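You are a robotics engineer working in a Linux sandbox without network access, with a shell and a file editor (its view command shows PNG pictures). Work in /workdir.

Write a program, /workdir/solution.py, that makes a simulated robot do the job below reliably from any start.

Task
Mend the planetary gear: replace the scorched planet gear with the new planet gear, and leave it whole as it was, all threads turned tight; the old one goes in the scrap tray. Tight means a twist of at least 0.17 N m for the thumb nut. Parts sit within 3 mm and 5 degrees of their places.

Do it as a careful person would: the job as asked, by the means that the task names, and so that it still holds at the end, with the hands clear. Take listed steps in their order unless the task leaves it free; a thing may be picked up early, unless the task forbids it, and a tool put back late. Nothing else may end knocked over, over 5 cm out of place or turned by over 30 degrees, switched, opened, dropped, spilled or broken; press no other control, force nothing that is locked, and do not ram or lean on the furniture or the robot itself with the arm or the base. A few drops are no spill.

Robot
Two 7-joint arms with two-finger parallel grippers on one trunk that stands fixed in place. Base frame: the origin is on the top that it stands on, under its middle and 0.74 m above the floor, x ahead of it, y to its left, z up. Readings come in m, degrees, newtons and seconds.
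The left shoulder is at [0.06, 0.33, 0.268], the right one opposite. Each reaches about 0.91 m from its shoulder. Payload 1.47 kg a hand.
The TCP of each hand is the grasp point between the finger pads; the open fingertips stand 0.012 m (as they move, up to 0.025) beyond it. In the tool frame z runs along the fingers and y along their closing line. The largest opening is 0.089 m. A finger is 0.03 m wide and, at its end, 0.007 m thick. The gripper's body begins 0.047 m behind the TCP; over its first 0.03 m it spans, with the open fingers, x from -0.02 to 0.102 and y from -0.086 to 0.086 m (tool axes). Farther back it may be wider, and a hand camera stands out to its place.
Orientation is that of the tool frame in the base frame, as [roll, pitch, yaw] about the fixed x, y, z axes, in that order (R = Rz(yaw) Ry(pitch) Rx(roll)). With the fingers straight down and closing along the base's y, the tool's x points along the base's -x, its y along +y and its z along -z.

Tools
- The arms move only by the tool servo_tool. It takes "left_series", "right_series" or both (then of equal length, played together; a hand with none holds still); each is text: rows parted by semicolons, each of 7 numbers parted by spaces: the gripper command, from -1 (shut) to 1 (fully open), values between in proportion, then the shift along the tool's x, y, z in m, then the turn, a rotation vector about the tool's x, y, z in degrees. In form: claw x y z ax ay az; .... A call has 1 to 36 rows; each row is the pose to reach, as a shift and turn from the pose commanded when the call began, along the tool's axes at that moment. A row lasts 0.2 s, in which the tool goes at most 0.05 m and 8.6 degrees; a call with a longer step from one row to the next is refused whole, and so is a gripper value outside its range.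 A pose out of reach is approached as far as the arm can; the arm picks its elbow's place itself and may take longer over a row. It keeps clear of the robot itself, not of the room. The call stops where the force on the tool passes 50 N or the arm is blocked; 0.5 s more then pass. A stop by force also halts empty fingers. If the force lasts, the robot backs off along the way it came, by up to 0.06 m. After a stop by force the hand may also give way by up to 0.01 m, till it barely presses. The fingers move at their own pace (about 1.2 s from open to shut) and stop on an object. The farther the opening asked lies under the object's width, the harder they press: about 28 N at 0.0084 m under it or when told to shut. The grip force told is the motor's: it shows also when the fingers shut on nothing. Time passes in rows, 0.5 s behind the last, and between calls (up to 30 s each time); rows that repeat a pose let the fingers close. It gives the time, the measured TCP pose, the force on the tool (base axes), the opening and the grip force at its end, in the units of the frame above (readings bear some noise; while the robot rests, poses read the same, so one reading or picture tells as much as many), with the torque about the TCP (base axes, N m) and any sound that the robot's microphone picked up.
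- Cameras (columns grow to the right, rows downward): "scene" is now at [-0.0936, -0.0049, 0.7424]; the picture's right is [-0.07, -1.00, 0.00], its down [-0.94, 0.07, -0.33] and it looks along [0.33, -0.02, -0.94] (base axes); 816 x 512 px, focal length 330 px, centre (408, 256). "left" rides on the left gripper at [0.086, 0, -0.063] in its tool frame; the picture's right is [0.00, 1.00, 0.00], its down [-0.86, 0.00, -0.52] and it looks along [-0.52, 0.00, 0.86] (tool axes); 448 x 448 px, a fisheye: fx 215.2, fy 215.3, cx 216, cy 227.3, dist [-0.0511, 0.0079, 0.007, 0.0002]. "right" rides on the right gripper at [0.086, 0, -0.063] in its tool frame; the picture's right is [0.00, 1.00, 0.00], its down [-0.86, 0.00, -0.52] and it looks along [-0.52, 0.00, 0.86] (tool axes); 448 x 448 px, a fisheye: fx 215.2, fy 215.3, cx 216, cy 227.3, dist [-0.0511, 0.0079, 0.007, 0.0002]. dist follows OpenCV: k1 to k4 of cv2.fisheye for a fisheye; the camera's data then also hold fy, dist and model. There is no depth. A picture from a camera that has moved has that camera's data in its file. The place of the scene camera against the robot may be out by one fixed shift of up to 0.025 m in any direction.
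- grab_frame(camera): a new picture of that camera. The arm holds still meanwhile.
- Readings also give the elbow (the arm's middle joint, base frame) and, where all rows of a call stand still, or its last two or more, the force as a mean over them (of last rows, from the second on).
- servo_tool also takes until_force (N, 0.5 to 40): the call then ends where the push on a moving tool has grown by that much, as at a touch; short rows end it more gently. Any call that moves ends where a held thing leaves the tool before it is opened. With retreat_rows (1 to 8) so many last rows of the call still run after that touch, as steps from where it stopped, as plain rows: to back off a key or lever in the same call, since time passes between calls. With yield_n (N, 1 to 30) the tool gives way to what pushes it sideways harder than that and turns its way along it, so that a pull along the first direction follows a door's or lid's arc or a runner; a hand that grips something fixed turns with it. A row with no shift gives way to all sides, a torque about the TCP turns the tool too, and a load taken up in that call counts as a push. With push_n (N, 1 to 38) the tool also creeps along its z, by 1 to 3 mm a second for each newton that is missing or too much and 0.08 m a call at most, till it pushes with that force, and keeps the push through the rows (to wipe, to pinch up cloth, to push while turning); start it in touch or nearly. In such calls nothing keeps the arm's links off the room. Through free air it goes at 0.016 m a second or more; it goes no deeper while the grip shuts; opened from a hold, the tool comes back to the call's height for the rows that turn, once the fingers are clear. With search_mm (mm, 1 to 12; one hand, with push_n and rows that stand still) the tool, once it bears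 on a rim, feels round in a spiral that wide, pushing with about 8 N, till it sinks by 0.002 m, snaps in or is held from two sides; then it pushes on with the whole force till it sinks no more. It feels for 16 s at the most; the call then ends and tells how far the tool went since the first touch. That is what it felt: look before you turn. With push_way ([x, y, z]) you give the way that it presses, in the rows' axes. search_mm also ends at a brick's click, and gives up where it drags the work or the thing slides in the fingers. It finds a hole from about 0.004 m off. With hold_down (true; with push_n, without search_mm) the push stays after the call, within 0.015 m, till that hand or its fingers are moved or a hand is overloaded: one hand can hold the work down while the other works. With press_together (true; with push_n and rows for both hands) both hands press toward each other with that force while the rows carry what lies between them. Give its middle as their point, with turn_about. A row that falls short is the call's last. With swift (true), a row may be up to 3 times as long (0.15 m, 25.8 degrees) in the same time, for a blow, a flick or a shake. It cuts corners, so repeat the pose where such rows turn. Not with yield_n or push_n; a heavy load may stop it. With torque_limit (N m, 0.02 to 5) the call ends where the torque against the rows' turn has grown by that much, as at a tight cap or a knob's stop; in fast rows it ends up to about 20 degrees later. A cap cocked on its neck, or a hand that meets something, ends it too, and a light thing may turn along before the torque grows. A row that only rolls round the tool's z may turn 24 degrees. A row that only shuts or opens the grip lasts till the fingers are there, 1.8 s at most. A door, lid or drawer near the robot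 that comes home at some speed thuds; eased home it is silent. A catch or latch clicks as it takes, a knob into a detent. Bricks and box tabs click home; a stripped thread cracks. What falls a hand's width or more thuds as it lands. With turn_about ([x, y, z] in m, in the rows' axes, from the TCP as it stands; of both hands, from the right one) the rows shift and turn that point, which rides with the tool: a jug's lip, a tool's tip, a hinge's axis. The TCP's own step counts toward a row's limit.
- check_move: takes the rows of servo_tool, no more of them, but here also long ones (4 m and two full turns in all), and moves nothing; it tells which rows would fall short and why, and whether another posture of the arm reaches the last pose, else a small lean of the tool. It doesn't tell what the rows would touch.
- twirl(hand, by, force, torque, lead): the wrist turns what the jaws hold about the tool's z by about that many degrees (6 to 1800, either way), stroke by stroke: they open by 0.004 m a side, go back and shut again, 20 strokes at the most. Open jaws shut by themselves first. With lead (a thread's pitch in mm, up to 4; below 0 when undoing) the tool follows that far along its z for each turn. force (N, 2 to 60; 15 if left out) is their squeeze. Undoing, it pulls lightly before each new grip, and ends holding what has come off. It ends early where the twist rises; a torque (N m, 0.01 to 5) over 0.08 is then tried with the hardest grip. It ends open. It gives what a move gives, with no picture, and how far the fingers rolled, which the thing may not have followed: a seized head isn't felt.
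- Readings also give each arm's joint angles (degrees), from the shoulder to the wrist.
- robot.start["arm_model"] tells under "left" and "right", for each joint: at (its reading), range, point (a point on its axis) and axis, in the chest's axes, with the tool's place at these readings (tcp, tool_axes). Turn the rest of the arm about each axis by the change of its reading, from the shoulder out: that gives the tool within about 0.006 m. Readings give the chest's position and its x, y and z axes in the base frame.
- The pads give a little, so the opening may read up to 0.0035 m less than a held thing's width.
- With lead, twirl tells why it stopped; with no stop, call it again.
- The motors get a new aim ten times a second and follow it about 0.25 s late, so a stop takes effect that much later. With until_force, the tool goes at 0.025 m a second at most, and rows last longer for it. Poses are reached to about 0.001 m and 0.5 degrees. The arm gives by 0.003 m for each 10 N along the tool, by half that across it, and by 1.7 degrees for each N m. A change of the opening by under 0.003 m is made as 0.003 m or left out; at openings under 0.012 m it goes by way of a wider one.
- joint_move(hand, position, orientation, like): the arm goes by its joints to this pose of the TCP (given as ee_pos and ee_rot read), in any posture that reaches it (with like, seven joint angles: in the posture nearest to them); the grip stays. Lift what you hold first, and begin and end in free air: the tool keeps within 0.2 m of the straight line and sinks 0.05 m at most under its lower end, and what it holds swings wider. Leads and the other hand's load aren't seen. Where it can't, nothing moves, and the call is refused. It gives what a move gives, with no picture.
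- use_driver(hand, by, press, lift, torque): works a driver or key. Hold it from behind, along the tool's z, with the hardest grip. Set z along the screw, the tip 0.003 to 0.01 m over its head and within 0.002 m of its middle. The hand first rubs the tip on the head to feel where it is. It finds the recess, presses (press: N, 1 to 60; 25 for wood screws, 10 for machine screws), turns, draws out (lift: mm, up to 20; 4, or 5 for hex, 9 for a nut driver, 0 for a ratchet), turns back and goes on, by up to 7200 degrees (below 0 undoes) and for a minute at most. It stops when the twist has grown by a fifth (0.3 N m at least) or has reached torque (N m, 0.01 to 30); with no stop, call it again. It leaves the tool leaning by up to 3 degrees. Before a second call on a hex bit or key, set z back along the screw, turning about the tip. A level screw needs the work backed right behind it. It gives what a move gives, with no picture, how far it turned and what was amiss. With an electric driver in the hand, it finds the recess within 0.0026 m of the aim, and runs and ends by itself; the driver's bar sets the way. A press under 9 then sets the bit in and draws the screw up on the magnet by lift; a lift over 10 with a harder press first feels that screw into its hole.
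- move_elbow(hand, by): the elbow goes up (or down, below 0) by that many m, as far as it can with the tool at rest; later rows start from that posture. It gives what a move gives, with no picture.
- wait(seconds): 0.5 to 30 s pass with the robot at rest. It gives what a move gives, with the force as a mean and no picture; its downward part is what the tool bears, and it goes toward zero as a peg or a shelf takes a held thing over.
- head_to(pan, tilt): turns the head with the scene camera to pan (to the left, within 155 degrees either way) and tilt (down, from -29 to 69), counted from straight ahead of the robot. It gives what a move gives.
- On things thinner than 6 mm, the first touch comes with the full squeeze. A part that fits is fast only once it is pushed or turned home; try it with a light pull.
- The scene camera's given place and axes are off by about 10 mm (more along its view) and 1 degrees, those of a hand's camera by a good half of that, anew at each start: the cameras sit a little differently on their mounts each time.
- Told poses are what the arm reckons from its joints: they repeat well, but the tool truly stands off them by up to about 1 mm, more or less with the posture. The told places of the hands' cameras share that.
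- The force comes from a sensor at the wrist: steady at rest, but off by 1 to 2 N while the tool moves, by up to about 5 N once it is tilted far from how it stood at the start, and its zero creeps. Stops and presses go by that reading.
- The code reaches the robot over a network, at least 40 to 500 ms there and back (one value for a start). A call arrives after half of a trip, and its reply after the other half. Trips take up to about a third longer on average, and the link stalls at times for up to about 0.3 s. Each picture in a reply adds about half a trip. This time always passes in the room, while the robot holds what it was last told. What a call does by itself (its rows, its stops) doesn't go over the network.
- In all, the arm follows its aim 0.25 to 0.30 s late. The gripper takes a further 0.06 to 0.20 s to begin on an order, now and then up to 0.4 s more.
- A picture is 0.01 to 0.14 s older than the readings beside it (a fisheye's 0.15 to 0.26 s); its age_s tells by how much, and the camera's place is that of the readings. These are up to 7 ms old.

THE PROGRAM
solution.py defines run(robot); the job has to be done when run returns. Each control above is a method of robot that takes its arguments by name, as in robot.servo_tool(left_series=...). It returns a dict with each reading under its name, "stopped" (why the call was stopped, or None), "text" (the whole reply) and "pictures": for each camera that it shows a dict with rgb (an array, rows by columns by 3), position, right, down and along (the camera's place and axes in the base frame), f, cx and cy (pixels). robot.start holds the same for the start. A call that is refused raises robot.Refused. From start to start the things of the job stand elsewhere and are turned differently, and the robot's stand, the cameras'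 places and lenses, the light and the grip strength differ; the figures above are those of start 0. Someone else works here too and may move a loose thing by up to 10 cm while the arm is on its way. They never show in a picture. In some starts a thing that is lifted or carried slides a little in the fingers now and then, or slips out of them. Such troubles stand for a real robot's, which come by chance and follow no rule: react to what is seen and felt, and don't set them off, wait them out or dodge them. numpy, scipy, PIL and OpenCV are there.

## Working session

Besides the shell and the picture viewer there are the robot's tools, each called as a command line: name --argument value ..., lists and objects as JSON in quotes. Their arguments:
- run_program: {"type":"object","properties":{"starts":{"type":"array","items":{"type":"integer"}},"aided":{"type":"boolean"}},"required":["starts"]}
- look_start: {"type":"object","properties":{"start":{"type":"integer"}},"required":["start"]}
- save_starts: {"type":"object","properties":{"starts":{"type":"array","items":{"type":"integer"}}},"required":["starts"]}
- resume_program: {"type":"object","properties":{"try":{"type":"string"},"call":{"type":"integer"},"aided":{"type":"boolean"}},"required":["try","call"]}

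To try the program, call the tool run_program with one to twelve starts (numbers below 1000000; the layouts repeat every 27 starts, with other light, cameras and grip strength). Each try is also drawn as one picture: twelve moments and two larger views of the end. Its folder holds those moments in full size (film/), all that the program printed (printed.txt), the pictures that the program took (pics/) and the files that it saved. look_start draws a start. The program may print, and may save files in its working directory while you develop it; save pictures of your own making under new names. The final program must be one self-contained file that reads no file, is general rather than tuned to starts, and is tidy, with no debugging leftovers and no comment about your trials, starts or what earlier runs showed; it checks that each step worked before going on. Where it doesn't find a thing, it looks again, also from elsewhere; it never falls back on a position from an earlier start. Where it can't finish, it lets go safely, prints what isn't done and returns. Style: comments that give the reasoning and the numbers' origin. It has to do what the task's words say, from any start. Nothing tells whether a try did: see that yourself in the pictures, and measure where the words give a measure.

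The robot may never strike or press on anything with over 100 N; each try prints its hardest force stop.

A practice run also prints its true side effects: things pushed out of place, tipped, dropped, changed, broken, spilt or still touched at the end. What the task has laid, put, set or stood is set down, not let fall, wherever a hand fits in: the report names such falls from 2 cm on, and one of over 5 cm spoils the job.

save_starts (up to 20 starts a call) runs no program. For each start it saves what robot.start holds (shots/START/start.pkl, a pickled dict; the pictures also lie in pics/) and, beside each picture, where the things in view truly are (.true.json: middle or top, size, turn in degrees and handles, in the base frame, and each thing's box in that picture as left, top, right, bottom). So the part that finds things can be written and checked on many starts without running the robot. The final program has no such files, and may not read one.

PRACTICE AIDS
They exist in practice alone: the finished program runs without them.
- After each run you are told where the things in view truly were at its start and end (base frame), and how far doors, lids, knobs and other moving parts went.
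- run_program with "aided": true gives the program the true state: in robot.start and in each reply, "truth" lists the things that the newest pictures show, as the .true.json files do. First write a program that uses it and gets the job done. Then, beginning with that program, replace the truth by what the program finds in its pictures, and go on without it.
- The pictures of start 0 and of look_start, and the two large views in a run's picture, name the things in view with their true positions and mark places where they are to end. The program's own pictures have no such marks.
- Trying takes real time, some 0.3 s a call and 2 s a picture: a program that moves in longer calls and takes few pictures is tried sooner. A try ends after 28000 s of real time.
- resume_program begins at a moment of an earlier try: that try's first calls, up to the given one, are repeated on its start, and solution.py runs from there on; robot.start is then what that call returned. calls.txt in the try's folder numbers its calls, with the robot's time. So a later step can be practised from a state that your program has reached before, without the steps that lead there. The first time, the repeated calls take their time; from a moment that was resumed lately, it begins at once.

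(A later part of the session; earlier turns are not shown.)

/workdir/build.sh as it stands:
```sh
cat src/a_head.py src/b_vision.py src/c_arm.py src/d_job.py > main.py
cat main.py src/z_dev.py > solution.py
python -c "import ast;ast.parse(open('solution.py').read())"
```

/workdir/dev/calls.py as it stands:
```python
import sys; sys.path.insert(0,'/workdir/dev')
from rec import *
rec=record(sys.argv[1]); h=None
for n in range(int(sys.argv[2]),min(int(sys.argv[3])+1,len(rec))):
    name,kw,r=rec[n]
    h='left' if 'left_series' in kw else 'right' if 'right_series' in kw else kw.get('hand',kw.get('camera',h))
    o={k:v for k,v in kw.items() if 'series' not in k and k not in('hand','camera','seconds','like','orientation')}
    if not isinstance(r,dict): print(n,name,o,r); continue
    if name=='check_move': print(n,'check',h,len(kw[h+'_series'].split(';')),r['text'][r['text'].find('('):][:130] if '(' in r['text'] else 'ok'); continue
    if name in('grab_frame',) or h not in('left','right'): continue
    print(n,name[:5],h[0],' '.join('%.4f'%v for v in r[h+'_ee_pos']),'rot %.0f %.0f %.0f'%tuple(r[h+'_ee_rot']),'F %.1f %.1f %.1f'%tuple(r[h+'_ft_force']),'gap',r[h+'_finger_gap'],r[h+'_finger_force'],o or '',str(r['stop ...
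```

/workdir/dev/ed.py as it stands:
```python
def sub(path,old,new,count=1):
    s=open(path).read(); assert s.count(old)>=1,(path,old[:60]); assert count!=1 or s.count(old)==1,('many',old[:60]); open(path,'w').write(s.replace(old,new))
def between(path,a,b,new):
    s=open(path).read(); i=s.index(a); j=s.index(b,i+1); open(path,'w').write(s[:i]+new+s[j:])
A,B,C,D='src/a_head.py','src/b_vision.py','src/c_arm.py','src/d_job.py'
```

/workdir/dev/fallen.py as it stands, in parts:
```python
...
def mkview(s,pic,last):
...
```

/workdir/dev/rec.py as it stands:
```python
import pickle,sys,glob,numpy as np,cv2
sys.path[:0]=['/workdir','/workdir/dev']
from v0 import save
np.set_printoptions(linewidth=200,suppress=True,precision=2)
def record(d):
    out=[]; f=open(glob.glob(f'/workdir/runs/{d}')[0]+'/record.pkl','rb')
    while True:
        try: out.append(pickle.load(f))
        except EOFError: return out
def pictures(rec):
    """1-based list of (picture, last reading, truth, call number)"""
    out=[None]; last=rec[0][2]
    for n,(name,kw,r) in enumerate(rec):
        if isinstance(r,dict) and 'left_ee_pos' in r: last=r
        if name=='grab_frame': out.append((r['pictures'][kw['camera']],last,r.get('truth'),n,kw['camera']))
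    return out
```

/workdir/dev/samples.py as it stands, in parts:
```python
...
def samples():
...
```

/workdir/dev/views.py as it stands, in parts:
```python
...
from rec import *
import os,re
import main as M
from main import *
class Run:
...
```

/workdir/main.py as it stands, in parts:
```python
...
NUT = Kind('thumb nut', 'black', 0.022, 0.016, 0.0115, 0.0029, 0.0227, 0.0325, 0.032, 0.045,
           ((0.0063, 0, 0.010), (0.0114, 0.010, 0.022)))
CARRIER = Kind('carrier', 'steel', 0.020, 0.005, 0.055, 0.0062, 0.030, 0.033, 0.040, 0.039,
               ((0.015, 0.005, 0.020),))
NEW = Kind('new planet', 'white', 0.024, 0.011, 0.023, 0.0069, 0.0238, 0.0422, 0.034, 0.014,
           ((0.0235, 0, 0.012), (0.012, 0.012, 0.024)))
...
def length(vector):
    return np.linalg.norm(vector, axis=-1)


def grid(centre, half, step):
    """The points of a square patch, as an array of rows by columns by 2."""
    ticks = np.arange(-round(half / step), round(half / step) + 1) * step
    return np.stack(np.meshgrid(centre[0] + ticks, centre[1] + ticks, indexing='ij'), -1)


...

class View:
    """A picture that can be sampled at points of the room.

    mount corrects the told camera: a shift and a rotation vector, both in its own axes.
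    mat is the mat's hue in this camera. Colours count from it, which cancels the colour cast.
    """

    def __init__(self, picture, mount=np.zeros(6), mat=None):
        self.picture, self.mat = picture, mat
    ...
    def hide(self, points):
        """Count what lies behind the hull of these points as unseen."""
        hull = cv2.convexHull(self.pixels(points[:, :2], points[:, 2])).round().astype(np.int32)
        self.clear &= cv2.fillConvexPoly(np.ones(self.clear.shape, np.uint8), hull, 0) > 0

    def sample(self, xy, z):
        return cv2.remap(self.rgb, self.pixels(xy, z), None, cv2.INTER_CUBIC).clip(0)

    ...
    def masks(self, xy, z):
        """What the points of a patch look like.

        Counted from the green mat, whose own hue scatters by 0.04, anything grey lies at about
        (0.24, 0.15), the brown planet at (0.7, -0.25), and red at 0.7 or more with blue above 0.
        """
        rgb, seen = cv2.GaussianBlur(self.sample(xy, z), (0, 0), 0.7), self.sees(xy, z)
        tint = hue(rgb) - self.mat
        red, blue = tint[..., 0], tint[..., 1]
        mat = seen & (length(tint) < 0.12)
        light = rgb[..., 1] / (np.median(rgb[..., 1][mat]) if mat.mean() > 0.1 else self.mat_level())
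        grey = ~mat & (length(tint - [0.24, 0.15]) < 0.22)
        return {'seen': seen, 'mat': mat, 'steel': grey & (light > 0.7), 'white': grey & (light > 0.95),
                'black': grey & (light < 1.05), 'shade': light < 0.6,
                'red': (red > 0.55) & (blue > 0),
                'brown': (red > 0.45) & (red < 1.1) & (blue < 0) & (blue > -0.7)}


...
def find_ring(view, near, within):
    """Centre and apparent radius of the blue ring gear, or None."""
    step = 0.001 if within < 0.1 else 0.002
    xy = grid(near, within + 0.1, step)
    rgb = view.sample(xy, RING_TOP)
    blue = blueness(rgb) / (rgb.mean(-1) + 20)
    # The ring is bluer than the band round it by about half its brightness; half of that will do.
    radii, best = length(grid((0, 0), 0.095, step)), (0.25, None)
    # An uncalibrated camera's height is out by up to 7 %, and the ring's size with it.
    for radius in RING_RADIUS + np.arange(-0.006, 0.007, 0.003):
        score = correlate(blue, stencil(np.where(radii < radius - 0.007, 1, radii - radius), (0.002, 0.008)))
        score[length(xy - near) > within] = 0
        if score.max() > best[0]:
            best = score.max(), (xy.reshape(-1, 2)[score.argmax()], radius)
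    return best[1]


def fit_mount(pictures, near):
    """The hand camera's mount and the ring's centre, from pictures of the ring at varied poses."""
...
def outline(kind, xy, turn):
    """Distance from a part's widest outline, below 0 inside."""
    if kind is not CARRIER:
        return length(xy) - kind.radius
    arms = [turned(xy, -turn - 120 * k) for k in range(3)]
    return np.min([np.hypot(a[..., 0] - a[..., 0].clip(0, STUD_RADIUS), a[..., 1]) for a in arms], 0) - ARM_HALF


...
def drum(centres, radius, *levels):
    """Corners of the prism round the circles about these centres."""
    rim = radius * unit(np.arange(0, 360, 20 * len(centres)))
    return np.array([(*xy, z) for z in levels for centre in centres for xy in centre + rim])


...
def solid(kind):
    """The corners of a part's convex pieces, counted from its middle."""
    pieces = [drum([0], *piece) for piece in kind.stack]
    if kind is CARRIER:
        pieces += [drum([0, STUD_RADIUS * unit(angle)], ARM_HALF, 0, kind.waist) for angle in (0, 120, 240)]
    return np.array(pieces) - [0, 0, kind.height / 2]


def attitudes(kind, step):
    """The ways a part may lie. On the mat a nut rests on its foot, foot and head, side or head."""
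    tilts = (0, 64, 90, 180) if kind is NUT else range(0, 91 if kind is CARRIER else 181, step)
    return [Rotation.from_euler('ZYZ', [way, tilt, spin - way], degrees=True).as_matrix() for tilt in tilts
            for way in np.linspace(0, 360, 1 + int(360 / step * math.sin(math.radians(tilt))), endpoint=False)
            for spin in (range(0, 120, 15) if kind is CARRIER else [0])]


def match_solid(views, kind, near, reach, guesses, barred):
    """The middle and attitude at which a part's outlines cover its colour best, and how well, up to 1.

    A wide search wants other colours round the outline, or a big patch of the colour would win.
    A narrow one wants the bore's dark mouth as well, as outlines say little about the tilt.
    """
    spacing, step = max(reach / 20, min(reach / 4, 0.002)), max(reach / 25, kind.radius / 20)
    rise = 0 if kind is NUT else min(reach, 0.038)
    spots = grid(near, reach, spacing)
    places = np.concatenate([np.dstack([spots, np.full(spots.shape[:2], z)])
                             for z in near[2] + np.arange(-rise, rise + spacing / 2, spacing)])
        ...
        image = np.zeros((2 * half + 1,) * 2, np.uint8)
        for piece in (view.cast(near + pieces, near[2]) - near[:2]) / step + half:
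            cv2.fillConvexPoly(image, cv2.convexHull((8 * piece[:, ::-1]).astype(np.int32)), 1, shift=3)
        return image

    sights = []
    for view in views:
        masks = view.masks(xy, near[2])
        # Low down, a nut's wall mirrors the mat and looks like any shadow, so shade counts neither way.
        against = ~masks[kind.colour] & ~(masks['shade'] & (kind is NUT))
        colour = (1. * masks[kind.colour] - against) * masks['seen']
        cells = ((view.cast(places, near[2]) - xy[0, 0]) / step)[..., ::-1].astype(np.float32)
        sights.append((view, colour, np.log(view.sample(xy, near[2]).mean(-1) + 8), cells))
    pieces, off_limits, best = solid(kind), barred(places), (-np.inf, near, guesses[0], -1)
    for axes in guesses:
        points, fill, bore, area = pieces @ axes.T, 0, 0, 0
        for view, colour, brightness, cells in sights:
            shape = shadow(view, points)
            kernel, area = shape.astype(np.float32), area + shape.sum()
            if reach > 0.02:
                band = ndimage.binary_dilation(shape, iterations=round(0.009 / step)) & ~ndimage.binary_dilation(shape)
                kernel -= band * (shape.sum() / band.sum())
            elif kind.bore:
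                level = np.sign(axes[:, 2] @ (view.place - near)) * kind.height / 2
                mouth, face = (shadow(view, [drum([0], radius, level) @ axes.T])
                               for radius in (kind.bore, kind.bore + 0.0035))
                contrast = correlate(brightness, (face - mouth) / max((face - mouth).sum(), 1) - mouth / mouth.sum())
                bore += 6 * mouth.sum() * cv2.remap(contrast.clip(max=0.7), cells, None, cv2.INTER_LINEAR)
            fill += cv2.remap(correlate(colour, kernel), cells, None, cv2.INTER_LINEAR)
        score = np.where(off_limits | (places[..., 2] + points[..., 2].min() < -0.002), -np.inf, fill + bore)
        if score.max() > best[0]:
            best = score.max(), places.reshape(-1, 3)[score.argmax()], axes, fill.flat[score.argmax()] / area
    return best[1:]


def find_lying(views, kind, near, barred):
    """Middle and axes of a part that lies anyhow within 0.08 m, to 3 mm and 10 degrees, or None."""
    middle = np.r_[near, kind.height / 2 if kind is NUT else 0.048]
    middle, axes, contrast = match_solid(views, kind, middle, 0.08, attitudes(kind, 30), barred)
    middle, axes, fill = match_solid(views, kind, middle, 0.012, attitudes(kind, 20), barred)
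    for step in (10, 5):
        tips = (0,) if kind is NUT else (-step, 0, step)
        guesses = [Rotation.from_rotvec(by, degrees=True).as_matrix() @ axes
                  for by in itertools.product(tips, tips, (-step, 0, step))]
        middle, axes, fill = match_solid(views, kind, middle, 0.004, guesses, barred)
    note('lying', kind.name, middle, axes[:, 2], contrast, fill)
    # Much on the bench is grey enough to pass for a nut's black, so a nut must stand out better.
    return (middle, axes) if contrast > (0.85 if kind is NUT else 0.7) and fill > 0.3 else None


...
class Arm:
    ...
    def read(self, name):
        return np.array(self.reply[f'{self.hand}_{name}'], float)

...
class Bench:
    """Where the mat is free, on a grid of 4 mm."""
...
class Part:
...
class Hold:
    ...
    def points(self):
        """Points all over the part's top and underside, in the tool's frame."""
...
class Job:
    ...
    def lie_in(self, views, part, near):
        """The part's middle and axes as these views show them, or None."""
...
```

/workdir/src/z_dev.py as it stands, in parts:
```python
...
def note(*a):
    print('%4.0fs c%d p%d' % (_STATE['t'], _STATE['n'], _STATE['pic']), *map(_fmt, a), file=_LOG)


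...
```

```bash
cd /workdir && for r in 62 44 50; do for c in $(grep "MISHAP.*\(met something\|empty\)" runs/031_start$r/log.txt | sed 's/.* c\([0-9]*\) p.*/\1/'); do python dev/calls.py 031_start$r $((c-1)) $c | cut -c1-150; done; echo; done; python dev/calls.py 031_start37 $(grep "STOPPED" runs/031_start37/log.txt | sed 's/.* c\([0-9]*\) p.*/\1/' | awk '{print $1-12,$1}') | cut -c1-150
```

```text
136 servo l 0.2487 -0.0945 0.1246 rot -180 0 0 F -0.1 -0.5 -0.5 gap 0.0349 0.1  
137 servo l 0.2483 -0.0948 0.0555 rot -180 0 0 F -0.5 0.0 -0.4 gap 0.0349 0.1 {'until_force': 3} in row 16 (left hand): the force on the tool changed 
154 servo l 0.2493 -0.0949 0.1251 rot -180 0 22 F 0.0 -0.3 -0.5 gap 0.0349 0.0  
155 servo l 0.2492 -0.0952 0.0516 rot -180 -0 22 F -0.4 -0.2 -0.1 gap 0.0349 0.1 {'until_force': 3} in row 17 (left hand): the force on the tool chang
224 servo l 0.2375 0.1813 0.1246 rot 180 0 0 F -0.3 -0.6 -0.4 gap 0.058 0.1  
225 servo l 0.2381 0.1815 0.0529 rot 180 -0 0 F -0.3 -0.5 -0.6 gap 0.058 0.1 {'until_force': 3} in row 17 (left hand): the force on the tool changed b
244 servo l 0.2393 0.1813 0.0502 rot 180 0 -22 F -0.1 -0.7 -0.5 gap 0.0351 0.0  
245 servo l 0.2393 0.1813 0.0502 rot 180 0 -22 F 0.0 -0.6 -0.4 gap 0.0 21.4  
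262 servo l 0.2388 0.1798 0.1246 rot 180 -0 22 F -0.1 -0.3 -0.5 gap 0.0351 0.2  
263 servo l 0.2391 0.1799 0.0495 rot 180 -0 22 F -0.4 -0.7 -0.4 gap 0.0351 0.0 {'until_force': 3} in row 17 (left hand): the force on the tool changed

190 servo l 0.3177 0.1140 0.1250 rot -180 -0 11 F -0.3 0.4 0.2 gap 0.058 0.1  
191 servo l 0.3172 0.1144 0.0396 rot -180 -0 11 F -0.3 0.3 0.1 gap 0.058 0.0 {'until_force': 3} in row 20 (left hand): the force on the tool changed b
208 servo l 0.3234 0.1129 0.1252 rot 180 12 -12 F -0.2 0.5 0.2 gap 0.0353 0.1  
209 servo l 0.3243 0.1135 0.0815 rot 180 12 -11 F -0.1 0.5 0.3 gap 0.0353 0.0 {'until_force': 3} in row 11 (left hand): the force on the tool changed 

251 servo r 0.3115 0.0274 0.1250 rot 180 0 0 F 0.0 -0.2 -0.2 gap 0.0577 0.3  
252 servo r 0.3122 0.0277 0.0496 rot 180 -0 0 F -0.1 -0.3 -0.4 gap 0.0577 0.0 {'until_force': 3} in row 18 (right hand): the force on the tool changed

195 check right 12 (row 11: joint 5 at its end (1 is at the shoulder); short by 0.023 m and 0.0 degrees; no clear posture reaches the last pose from 
196 check right 12 ok
197 servo r 0.2998 -0.0902 0.1250 rot 180 -60 56 F 0.7 -3.9 2.4 gap 0.0577 0.0  
198 servo r 0.2993 -0.0897 0.0276 rot 180 -60 56 F 0.5 -3.7 2.8 gap 0.0577 0.1 {'until_force': 3} 
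199 servo r 0.2992 -0.0897 0.0278 rot 180 -60 56 F 0.4 -3.8 3.0 gap 0.0499 27.3  
200 servo r 0.2995 -0.0901 0.0583 rot 180 -60 56 F 0.3 -3.9 2.3 gap 0.0499 26.9 {'until_force': 10} 
201 check right 27 (row 27: the arm would meet the robot's body; short by 0.018 m and 0.0 degrees; another posture of the arm reaches the last pose)
202 check right 31 (row 4: the arm would meet the robot's body; short by 0.005 m and 0.0 degrees; another posture of the arm reaches the last pose)
203 check right 31 (row 25: joint 2, 7 at its end (1 is at the shoulder); short by 0.003 m and 9.0 degrees; another posture of the arm reaches the la
204 check right 28 (row 3: the arm would meet the robot's body; short by 0.026 m and 0.0 degrees; another posture of the arm reaches the last pose)
205 check right 25 ok
206 servo r 0.2941 -0.0968 0.0839 rot 180 -40 85 F 0.4 -2.8 1.1 gap 0.0304 1.3  in row 6 (right hand): the held thing left the tool; the comma
```

```bash
cd /workdir && cat > dev/lies.py <<'E'
"""find_lying on the views that toss runs saved."""
import sys,pickle,glob,time; sys.path[:0]=['/workdir','/workdir/dev']
import numpy as np, importlib
from multiprocessing import Pool
M=importlib.import_module(sys.argv[1]); LAST=[]; M.note=lambda *a: LAST.append(a)
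KINDS={k.name:k for k in (M.WHEEL,M.NUT,M.CARRIER,M.NEW,M.OLD)}
def load(pattern):
    out=[]
    for f in sorted(glob.glob(f'/workdir/runs/{pattern}/lies.pkl')):
        h=open(f,'rb')
        while True:
            try: s=pickle.load(h); s['run']=f.split('/')[-2]; out.append(s)
            except EOFError: break
    return out
def one(a):
    s,sel=a; kind=KINDS[s['name']]; views=[]
    for pic,place,axes,mat,clear in [s['views'][k] for k in sel if k<len(s['views'])]:
        v=M.View(pic,mat=mat); v.place,v.axes,v.clear=place,axes,clear.copy(); views.append(v)
    job=M.Job.__new__(M.Job); b=job.bench=M.Bench.__new__(M.Bench)
    xy0,h,b.off_plate,b.corners,job.tray,turn=s['bench']; b.xy=M.grid(xy0+0.48,0.48,0.004); b.heights=lambda *a:h
    job.carrier=M.Part(M.CARRIER,turn=turn); job.others=lambda p:[(KINDS[n],m) for n,m in s['others']]; job.seat=lambda p:np.array([9.,9])
    class A: pass
    job.arms=[A(),A()]; job.arms[0].base=np.array([.06,.33]); job.arms[1].base=np.array([.06,-.33]); job.arm=A(); job.arm.centre=xy0+0.48; b.centre=job.arm.centre
    LAST.clear(); t0=time.time(); r=job.lie_in(views,M.Part(kind),s['near'])
    if not LAST: return None
    _,_,c,ax,con,fill=LAST[-1][:6]; t=min(s['truth'],key=lambda t:np.linalg.norm(t[0][:2]-s['near']),default=(np.full(3,9.),0))
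    return dict(run=s['run'],pic=s['pic'],n=len(views),err=(c-t[0])*1e3,z=t[0][2],tilt=np.degrees(np.arccos(np.clip(ax[2],-1,1))),true=t[1],con=con,fill=fill,ok=r is not None,far=np.linalg.norm(t[0][:2]-s['near']),dt=time.time()-t0,c=c)
if __name__=='__main__':
    S=[s for s in load(sys.argv[2]) if s['name']==sys.argv[3]]
    sel=eval(sys.argv[4]) if len(sys.argv)>4 else (0,1,2)
    R=[r for r in Pool().map(one,[(s,sel) for s in S]) if r]
    near=[r for r in R if r['far']<0.07]; far=[r for r in R if r['far']>0.11]
    E=np.array([r['err'] for r in near]); T=np.array([abs(r['tilt']-r['true']) for r in near])
    print(len(near),'near: dz mean %.1f |xy| med %.1f max %.1f tilt med %.1f 90%% %.1f max %.1f; con min %.2f fill min %.2f  %.1fs'%(E[:,2].mean(),np.median(np.hypot(*E[:,:2].T)),np.hypot(*E[:,:2].T).max(),np.median(T),np.percentile(T,90),T.max(),min(r['con'] for r in near),min(r['fill'] for r in near),np.mean([r['dt'] for r in near])))
    for r in near:
        if abs(r['tilt']-r['true'])>11 or np.abs(r['err']).max()>3.1 or not r['ok']: print('  ',r['run'],r['pic'],'n',r['n'],'err',np.round(r['err']),'z %.3f tilt %.0f true %.0f con %.2f fill %.2f'%(r['z'],r['tilt'],r['true'],r['con'],r['fill']),r['ok'])
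    print(len(far),'far, accepted:',[(r['run'][4:],r['pic'],np.round(r['c'],2).tolist(),round(r['con'],2),round(r['fill'],2)) for r in far if r['ok'] and np.abs(r['err']).max()>15])
E
nproc; export OMP_NUM_THREADS=1; python dev/lies.py main '031_*' 'new planet'; python dev/lies.py main '031_*' 'new planet' '(1,2)'
sed "s/against = ~masks\[kind.colour\] & ~(masks\['shade'\] & (kind is NUT))/against = ~masks[kind.colour] \& ~(masks['shade'] \& (kind is NUT)) \& ~(masks['grey'] \& (kind is NEW))/; s/return {'seen': seen, 'mat': mat,/return {'seen': seen, 'grey': grey, 'mat': mat,/" main.py > dev/m1.py; python dev/lies.py m1 '031_*' 'new planet'; python dev/lies.py m1 '031_*' 'new planet' '(1,2)'
```

```text
2
42 near: dz mean 2.0 |xy| med 1.2 max 2.1 tilt med 5.0 90% 9.8 max 158.5; con min 0.70 fill min 0.42  1.5s
   031_start41 29 n 3 err [-1. -0.  6.] z 0.012 tilt 21 true 180 con 1.34 fill 0.66 True
0 far, accepted: []
42 near: dz mean 2.7 |xy| med 1.2 max 2.9 tilt med 7.1 90% 13.9 max 167.1; con min 0.70 fill min 0.41  1.1s
   031_start37 26 n 2 err [1. 0. 3.] z 0.012 tilt 12 true 0 con 0.89 fill 0.54 True
   031_start37 37 n 2 err [0. 0. 8.] z 0.012 tilt 13 true 180 con 1.23 fill 0.68 True
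   031_start41 29 n 2 err [-0. -0.  6.] z 0.012 tilt 20 true 180 con 1.27 fill 0.70 True
   031_start41 32 n 2 err [ 1. -0.  6.] z 0.012 tilt 20 true 180 con 1.23 fill 0.69 True
   031_start41 36 n 2 err [-0.  0.  8.] z 0.012 tilt 13 true 180 con 1.31 fill 0.68 True
   031_start44 34 n 2 err [0. 0. 2.] z 0.012 tilt 7 true 0 con 0.70 fill 0.44 False
   031_start44 37 n 2 err [0. 0. 4.] z 0.012 tilt 14 true 0 con 0.82 fill 0.41 True
   031_start62 49 n 2 err [-0.  2.  4.] z 0.012 tilt 12 true 0 con 0.87 fill 0.46 True
0 far, accepted: []
42 near: dz mean 1.2 |xy| med 1.2 max 2.1 tilt med 5.0 90% 7.1 max 14.0; con min 0.85 fill min 0.64  1.5s
   031_start41 29 n 3 err [-1. -0.  1.] z 0.012 tilt 166 true 180 con 1.07 fill 0.76 True
0 far, accepted: []
42 near: dz mean 1.8 |xy| med 1.3 max 2.2 tilt med 5.8 90% 10.0 max 167.1; con min 0.83 fill min 0.62  0.9s
   031_start37 37 n 2 err [0. 0. 8.] z 0.012 tilt 13 true 180 con 1.30 fill 0.80 True
   031_start41 29 n 2 err [-2. -0.  2.] z 0.012 tilt 157 true 180 con 1.24 fill 0.79 True
   031_start41 32 n 2 err [-1. -1.  2.] z 0.012 tilt 158 true 180 con 1.18 fill 0.77 True
   031_start41 36 n 2 err [-0.  0.  7.] z 0.012 tilt 20 true 180 con 1.36 fill 0.80 True
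0 far, accepted: []
```

```bash
cd /workdir && export OMP_NUM_THREADS=1 && python - <<'E'
import sys; sys.path.insert(0,'dev'); sys.argv=['x','main']
from lies import *
import cv2
S=[s for s in load('031_*') if s['truth'] and s['truth'][0][1]>60][:3]+[s for s in load('031_start41') if s['pic']==40]+[s for s in load('031_start44') if s['pic']==34]
rows=[]
for s in S:
    row=[]
    for pic,place,axes,mat,clear in s['views']:
        v=M.View(pic,mat=mat); v.place,v.axes,v.clear=place,axes,clear
        xy=M.grid(s['truth'][0][0],0.045,0.0005); rgb=v.sample(xy,0.018); m=v.masks(xy,0.018)
        k=np.zeros_like(rgb); k[:]=(60,0,60); k[m['mat']]=(0,90,0); k[m['black']]=(70,70,70); k[m['steel']]=(150,150,150); k[m['white']]=255
        row+=[rgb,k]
    rows.append(np.hstack(row))
cv2.imwrite('/tmp/m.png',np.vstack(rows).clip(0,255).astype(np.uint8)[...,::-1])
E
```

```text
(no output)
```

View /tmp/m.png

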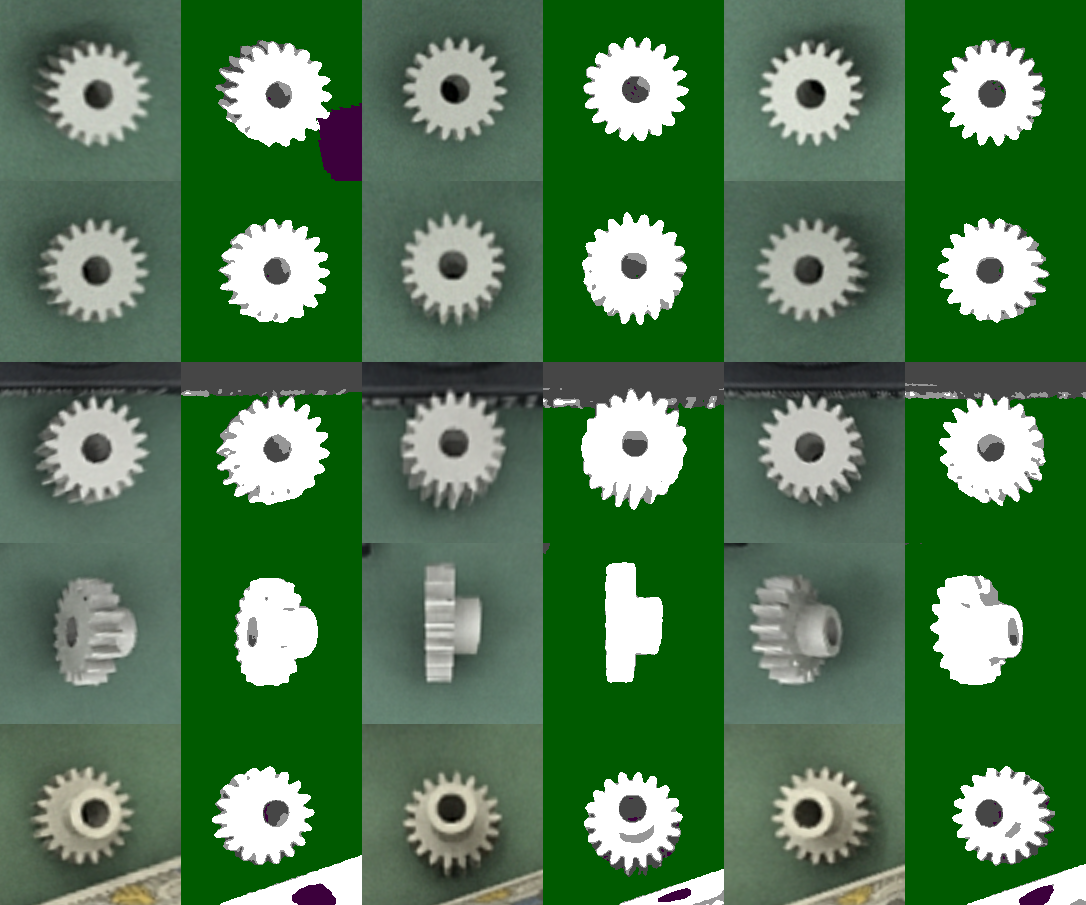

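```bash
cd /workdir && export OMP_NUM_THREADS=1 && python - <<'E'
s=open('main.py').read()
s=s.replace("""        colour = (1. * masks[kind.colour] - against) * masks['seen']
""","""        colour = (1. * masks[kind.colour] - against) * masks['seen']
        if kind is NEW: colour = np.select([masks['white'], masks['steel'], masks['black']], [1, WS, WB], -1) * masks['seen']
""")
s=s.replace("""-np.inf, fill + bore)""","""-np.inf, fill + bore - (LAM * shape.sum() * len(views) * (places[..., 2] - near[2]) if reach < 0.02 else 0))""")
s=s.replace("class View:","import os\nWS,WB,LAM=eval(os.environ['V'])\nclass View:")
open('dev/m1.py','w').write(s)
E
for V in 0.5,0,0 1,0,4 1,0,8 0,0,8; do echo "V=$V"; V=$V python dev/lies.py m1 '031_*' 'new planet' | head -n -1;  V=$V python dev/lies.py m1 '031_*' 'new planet' '(1,2)' | head -n -1; done
```

```text
V=0.5,0,0
42 near: dz mean 0.8 |xy| med 1.2 max 2.1 tilt med 5.0 90% 6.9 max 14.0; con min 0.86 fill min 0.67  1.6s
   031_start41 29 n 3 err [-1. -0.  1.] z 0.012 tilt 166 true 180 con 1.11 fill 0.80 True
42 near: dz mean 1.6 |xy| med 1.3 max 2.2 tilt med 5.9 90% 10.0 max 167.1; con min 0.85 fill min 0.68  1.0s
   031_start37 37 n 2 err [0. 0. 8.] z 0.012 tilt 13 true 180 con 1.32 fill 0.84 True
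   031_start41 29 n 2 err [-2. -0.  2.] z 0.012 tilt 157 true 180 con 1.29 fill 0.83 True
   031_start41 32 n 2 err [-1. -0.  2.] z 0.012 tilt 161 true 180 con 1.21 fill 0.82 True
   031_start41 36 n 2 err [-0.  0.  8.] z 0.012 tilt 20 true 180 con 1.39 fill 0.84 True
V=1,0,4
42 near: dz mean -0.1 |xy| med 1.1 max 2.1 tilt med 5.0 90% 5.0 max 14.0; con min 0.89 fill min 0.74  1.4s
   031_start41 29 n 3 err [-1. -0.  1.] z 0.012 tilt 166 true 180 con 1.16 fill 0.84 True
42 near: dz mean 0.0 |xy| med 1.2 max 2.2 tilt med 5.0 90% 10.0 max 160.0; con min 0.90 fill min 0.73  0.9s
   031_start37 37 n 2 err [-1. -1.  1.] z 0.012 tilt 164 true 180 con 1.35 fill 0.84 True
   031_start41 29 n 2 err [-2. -0.  2.] z 0.012 tilt 157 true 180 con 1.33 fill 0.86 True
   031_start41 36 n 2 err [-0.  0.  6.] z 0.012 tilt 20 true 180 con 1.41 fill 0.87 True
V=1,0,8
42 near: dz mean -1.0 |xy| med 1.1 max 2.1 tilt med 0.0 90% 5.0 max 10.0; con min 0.89 fill min 0.74  1.3s
42 near: dz mean -0.9 |xy| med 1.1 max 2.6 tilt med 0.0 90% 5.0 max 160.0; con min 0.90 fill min 0.75  0.9s
   031_start37 37 n 2 err [-1. -1.  1.] z 0.012 tilt 166 true 180 con 1.35 fill 0.83 True
   031_start41 29 n 2 err [-2. -0.  2.] z 0.012 tilt 157 true 180 con 1.33 fill 0.86 True
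   031_start41 36 n 2 err [-0.  0.  6.] z 0.012 tilt 20 true 180 con 1.41 fill 0.87 True
V=0,0,8
42 near: dz mean -0.8 |xy| med 1.1 max 2.1 tilt med 0.0 90% 5.0 max 10.0; con min 0.85 fill min 0.65  1.4s
42 near: dz mean -0.7 |xy| med 1.1 max 2.6 tilt med 0.0 90% 6.9 max 160.0; con min 0.83 fill min 0.67  1.1s
   031_start37 37 n 2 err [-1. -1.  1.] z 0.012 tilt 166 true 180 con 1.30 fill 0.77 True
   031_start41 29 n 2 err [-2. -0.  2.] z 0.012 tilt 157 true 180 con 1.24 fill 0.79 True
   031_start41 36 n 2 err [-0.  0.  6.] z 0.012 tilt 20 true 180 con 1.36 fill 0.80 True
```

```bash
cd /workdir && export OMP_NUM_THREADS=1 && cp main.py dev/m0.py && python - <<'E'
import sys; sys.path.insert(0,'dev')
from ed import *
sub(B,'''    """The middle and attitude at which a part's outlines cover its colour best, and how well, up to 1.
''','''    """Score, middle and attitude of the best match of a part's outlines to its colour, and the share filled.
''')
sub(B,'''        # Low down, a nut's wall mirrors the mat and looks like any shadow, so shade counts neither way.
        against = ~masks[kind.colour] & ~(masks['shade'] & (kind is NUT))
''','''        # Low down, a nut's wall mirrors the mat and looks like any shadow, so shade counts neither way;
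        # nor does grey for the white planet, whose bore and walls may be dark.
        against = ~masks[kind.colour] & ~(masks['shade'] & (kind is NUT) | masks['black'] & (kind is NEW))
''')
sub(B,'''        score = np.where(off_limits | (places[..., 2] + points[..., 2].min() < -0.002), -np.inf, fill + bore)
''','''        score = np.where(off_limits | (places[..., 2] + points[..., 2].min() < -0.001), -np.inf, fill + bore - height)
''')
sub(B,'''    for axes in guesses:
        points, fill, bore, area''','''    # Things come to rest as low as they can, so in a narrow search each mm of height costs 0.8 % of the outline.
    height = 8 * places[..., 2] * len(views) * math.pi * (kind.stack[-1 if kind is CARRIER else 0][0] / step) ** 2
    for axes in guesses:
        points, fill, bore, area''')
sub(B,'''    height = 8 * places[..., 2] * len(views) * math.pi * (kind.stack[-1 if kind is CARRIER else 0][0] / step) ** 2
''','''    height = 8 * (reach < 0.02) * places[..., 2] * len(views) * math.pi * (max(kind.stack)[0] / step) ** 2
''')
sub(B,'''    return best[1:]


def find_lying''','''    return best


def find_lying''')
between(B,'''    middle, axes, contrast = match_solid''','''    note('lying\'''','''    _, rough, _, contrast = match_solid(views, kind, middle, 0.08, attitudes(kind, 30), barred)

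    def refined(guesses):
        match = match_solid(views, kind, rough, 0.012, guesses, barred)
        for step in (10, 5):
            tips = (0,) if kind is NUT else (-step, 0, step)
            guesses = [Rotation.from_rotvec(by, degrees=True).as_matrix() @ match[2]
                       for by in itertools.product(tips, tips, (-step, 0, step))]
            match = match_solid(views, kind, match[1], 0.004, guesses, barred)
        return match

    # From above, a part on its head is much like one on its foot, so both are worked out in full.
    halves = [[axes for axes in attitudes(kind, 20) if (axes[2, 2] > -0.1) == up] for up in (True, False)]
    _, middle, axes, fill = max((refined(half) for half in halves if half), key=lambda match: match[0])
''')
E
sh build.sh; for sel in '(0,1,2)' '(1,2)' '(0,2)' '(0,1)'; do python dev/lies.py main '031_*' 'new planet' $sel | head -n -1; done
cat > /tmp/cmp.py <<'E'
import sys,time,importlib; sys.path[:0]=['/workdir/dev','/workdir']
import numpy as np, pickle
from multiprocessing import Pool
from fallen import mkview
import main
S=pickle.load(open('/workdir/dev/samples.pkl','rb'))
def one(a):
    mod,s=a; M=importlib.import_module(mod); LAST=[]; M.note=lambda *a: LAST.append(a)
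    KINDS={k.name:k for k in (M.WHEEL,M.NUT,M.CARRIER,M.NEW,M.OLD)}
    TN={'hand wheel':M.WHEEL,'thumb nut':M.NUT,'planet carrier':M.CARRIER,'scorched planet gear':M.OLD,'planet gear':M.NEW}
    kind=KINDS[s['name']]; c0=s['t'][:3]; views=[]
    for p in s['pics'][1:4]:
        v0=mkview(s,*p); v=M.View(v0.picture,mat=v0.mat); v.place,v.axes,v.clear=v0.place,v0.axes,v0.clear; views.append(v)
    for t in s['truth']:
        k=TN.get(t['name']); c=np.array(t.get('centre',[0,0,0]))
        if k and k is not M.CARRIER and M.length(c-c0)>0.003 and (k is kind or {k,kind}<={M.NEW,M.CARRIER}):
            for v in views:
                for piece in M.solid(k): v.hide(piece*1.1+c)
        if t['name']=='scrap tray' and kind is M.WHEEL:
            for v in views: v.hide(M.drum([c[:2]],0.078,0,0.024))
    if kind is M.NUT:
        for v in views: v.hide(np.array([(*(s['centre']+0.092*np.array([a,b])),z) for a in(-1,1) for b in(-1,1) for z in(0,0.014)]))
    near=c0[:2]+np.random.default_rng(int(abs(c0[0])*1e5)).uniform(-.03,.03,2)
    r=M.find_lying(views,kind,near,lambda p:np.zeros(p.shape[:2],bool)); _,_,c,ax,con,fill=LAST[-1]
    return [*((c-c0)*1e3),np.degrees(np.arccos(np.clip(ax[2],-1,1)))-s['t'][3],r is not None]
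for name in sys.argv[2:]:
    T=[s for s in S if s['name']==name and len(s['pics'])>3 and not(name=='thumb nut' and s['t'][2]>0.013)]
    for mod in sys.argv[1].split(','):
        R=np.array(Pool(2).map(one,[(mod,s) for s in T])); e=np.linalg.norm(R[:,:3],axis=1)
        print(name,mod,len(T),'ok',int(R[:,4].sum()),'dz %.1f err med %.1f 90%% %.1f; >5mm %d; tilt med %.1f >15: %d'%(np.median(R[:,2]),np.median(e),np.percentile(e,90),(e>5).sum(),np.median(abs(R[:,3])),(abs(R[:,3])>15).sum()))
E
timeout 500 python /tmp/cmp.py m0,main 'new planet' 'scorched planet' 'hand wheel' 'thumb nut'
```

```text
42 near: dz mean 0.1 |xy| med 0.8 max 2.1 tilt med 0.0 90% 0.3 max 10.0; con min 0.85 fill min 0.64  1.9s
42 near: dz mean 0.2 |xy| med 0.9 max 1.9 tilt med 0.0 90% 5.0 max 23.0; con min 0.83 fill min 0.65  1.4s
   031_start37 37 n 2 err [-1.  0.  2.] z 0.012 tilt 168 true 180 con 1.30 fill 0.77 True
   031_start41 29 n 2 err [-1. -0.  3.] z 0.012 tilt 157 true 180 con 1.24 fill 0.77 True
   031_start41 36 n 2 err [-0. -1.  2.] z 0.012 tilt 166 true 180 con 1.36 fill 0.75 True
42 near: dz mean 0.1 |xy| med 1.1 max 2.1 tilt med 0.0 90% 4.5 max 10.0; con min 0.82 fill min 0.65  1.2s
42 near: dz mean 0.5 |xy| med 1.1 max 2.2 tilt med 0.0 90% 7.1 max 25.6; con min 0.82 fill min 0.61  1.2s
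   031_start41 29 n 2 err [-0. -0.  2.] z 0.012 tilt 164 true 180 con 1.12 fill 0.75 True
   031_start41 32 n 2 err [-2. -0.  3.] z 0.012 tilt 154 true 180 con 1.19 fill 0.75 True
new planet m0 14 ok 14 dz 1.5 err med 1.8 90% 2.5; >5mm 0; tilt med 2.9 >15: 0
new planet main 14 ok 14 dz -4.5 err med 5.0 90% 16.5; >5mm 7; tilt med 45.4 >15: 8
scorched planet m0 9 ok 8 dz -0.0 err med 5.6 90% 8.3; >5mm 5; tilt med 40.0 >15: 5
scorched planet main 9 ok 8 dz -5.0 err med 6.1 90% 11.5; >5mm 6; tilt med 31.7 >15: 5
hand wheel m0 16 ok 16 dz -1.0 err med 1.5 90% 7.4; >5mm 5; tilt med 6.9 >15: 5
hand wheel main 16 ok 16 dz -2.5 err med 3.2 90% 9.4; >5mm 6; tilt med 10.5 >15: 6
thumb nut m0 18 ok 18 dz 0.0 err med 1.0 90% 1.7; >5mm 0; tilt med 0.0 >15: 1
thumb nut main 18 ok 18 dz 0.0 err med 1.0 90% 1.7; >5mm 0; tilt med 0.0 >15: 1
```

```bash
cd /workdir && export OMP_NUM_THREADS=1 && sed -i "s/^        print(name,mod,len(T)/        if 'D' in __import__('os').environ:\n            for s,r in zip(T,R): print('   r%3d z%2d tilt%3d'%(np.linalg.norm(s['t'][:2]-s['centre'])*1e3,s['t'][2]*1e3,s['t'][3]),np.round(r))\n        print(name,mod,len(T)/" /tmp/cmp.py && cp /tmp/cmp.py dev/cmp.py && sed "s/height = 8 \*/height = 0 */" main.py > dev/m2.py && sed "s/ | masks\['black'\] & (kind is NEW))/)/" main.py > dev/m3.py && sed "s/height = 8 \*/height = 0 */" dev/m3.py > dev/m4.py && D=1 python dev/cmp.py main 'new planet' && python dev/cmp.py m2,m3,m4 'new planet' && D=1 python dev/cmp.py m0 'scorched planet'
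```

```text
   r 48 z42 tilt132 [ 0.  1. -2.  8.  1.]
   r 59 z54 tilt 92 [ -5.  -3. -14. -42.   1.]
   r 46 z26 tilt  0 [-0.  1. -2.  0.  1.]
   r139 z12 tilt  0 [-1.  2. -0.  0.  1.]
   r 47 z55 tilt 36 [-1.  0. -1. -0.  1.]
   r 42 z44 tilt 11 [-2. -1. -2. -1.  1.]
   r 92 z44 tilt  6 [ -2.  -2.  -6. 160.   1.]
   r 47 z61 tilt  5 [ -0.  -3.  -5. 160.   1.]
   r 69 z45 tilt104 [ -6. -13. -19. -48.   1.]
   r 48 z51 tilt  4 [ -0.  -2.  -6. 171.   1.]
   r 93 z35 tilt 31 [ -4.   2. -16. 131.   1.]
   r 45 z36 tilt  5 [-0.  0. -0.  2.  1.]
   r 69 z42 tilt  0 [ -0.  -0.  -4. 180.   1.]
   r 46 z55 tilt 33 [ -6.   2. -15. 125.   1.]
new planet main 14 ok 14 dz -4.5 err med 5.0 90% 16.5; >5mm 7; tilt med 45.4 >15: 8
new planet m2 14 ok 14 dz -0.0 err med 1.6 90% 5.0; >5mm 2; tilt med 6.6 >15: 4
new planet m3 14 ok 14 dz -0.5 err med 2.2 90% 6.7; >5mm 3; tilt med 3.8 >15: 4
new planet m4 14 ok 14 dz 1.0 err med 2.2 90% 4.3; >5mm 1; tilt med 2.9 >15: 2
   r 44 z26 tilt  0 [-1. -5.  2. 46.  1.]
   r 66 z42 tilt  0 [ 1.  0. -0.  7.  1.]
   r 46 z26 tilt  0 [ 5.  6. -2. 46.  1.]
   r 73 z42 tilt  0 [  2.   2.  -5. 166.   1.]
   r 44 z26 tilt  0 [-1.  9. -2. 71.  0.]
   r101 z25 tilt 41 [-1. -0.  1.  0.  1.]
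   r 44 z37 tilt  6 [-0. -0.  1.  1.  1.]
   r 45 z26 tilt  0 [-4. -5. -0. 40.  1.]
   r 97 z34 tilt 27 [  0.  -0.  -0. -10.   1.]
scorched planet m0 9 ok 8 dz -0.0 err med 5.6 90% 8.3; >5mm 5; tilt med 40.0 >15: 5
```

```bash
cd /workdir && ls && ls dev old src && wc -l src/*.py && cat build.sh && cat dev/final.py && cat dev/ed.py
```

```text
build.sh
dev
final.py
main.py
old
pics
runs
shots
solution.py
src
start0
tool_over.py
dev:
arm.py
base.py
cal0.py
cal1.py
cal2.py
calls.py
cmp.py
drop_test.py
drop_test2.py
ed.py
events.py
fallen.py
final.py
inj.sh
inj_turn.py
inject.py
lie.py
lie_test.py
lies.py
m0.py
m1.py
m2.py
m3.py
m4.py
mont.py
mounts.pkl
reachshow.py
rec.py
rsum.sh
samples.pkl
samples.py
show_s.py
sum.sh
toss.py
toss.sh
tsum.sh
v0.py
views.py

old:
src_v1
src_v2
src_v3
src_v4

src:
a_head.py
b_vision.py
c_arm.py
d_job.py
z_dev.py
  133 src/a_head.py
  451 src/b_vision.py
  283 src/c_arm.py
  856 src/d_job.py
   62 src/z_dev.py
 1785 total
cat src/a_head.py src/b_vision.py src/c_arm.py src/d_job.py > main.py
cat main.py src/z_dev.py > solution.py
python -c "import ast;ast.parse(open('solution.py').read())"
"""main.py without the note() calls -> final.py; lists unused names."""
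import ast,re
src=open('main.py').read(); lines=src.split('\n'); drop=set()
for n in ast.walk(ast.parse(src)):
    if isinstance(n,ast.Expr) and isinstance(n.value,ast.Call) and getattr(n.value.func,'id','')=='note': drop|=set(range(n.lineno-1,n.end_lineno))
out='\n'.join(l for k,l in enumerate(lines) if k not in drop).rstrip('\n')+'\n'
tree=ast.parse(out); open('final.py','w').write(out)
assert 'note(' not in out
for f in ast.walk(tree):
    if isinstance(f,ast.FunctionDef):
        st={n.id for n in ast.walk(f) if isinstance(n,ast.Name) and isinstance(n.ctx,ast.Store)}|{a.arg for a in f.args.args}
        ld={n.id for n in ast.walk(f) if isinstance(n,ast.Name) and isinstance(n.ctx,ast.Load)}
        if st-ld-{'_'}: print('unused in',f.name,st-ld-{'_'})
        if len(re.findall(r'\b'+f.name+r'\b',out))<2: print('never called',f.name)
for n in tree.body:
    names=[t.id for x in getattr(n,'targets',[]) for t in ast.walk(x) if isinstance(t,ast.Name)]+[(a.asname or a.name) for a in getattr(n,'names',[])]
    for name in names:
        if len(re.findall(r'\b'+name+r'\b',out))<2: print('unused global',name)
for a in {n.attr for n in ast.walk(tree) if isinstance(n,ast.Attribute) and isinstance(n.ctx,ast.Store)}-{n.attr for n in ast.walk(tree) if isinstance(n,ast.Attribute) and isinstance(n.ctx,ast.Load)}: print('attr never read',a)
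print(len(out.split('\n')),'lines')
def sub(path,old,new,count=1):
    s=open(path).read(); assert s.count(old)>=1,(path,old[:60]); assert count!=1 or s.count(old)==1,('many',old[:60]); open(path,'w').write(s.replace(old,new))
def between(path,a,b,new):
    s=open(path).read(); i=s.index(a); j=s.index(b,i+1); open(path,'w').write(s[:i]+new+s[j:])
A,B,C,D='src/a_head.py','src/b_vision.py','src/c_arm.py','src/d_job.py'
```

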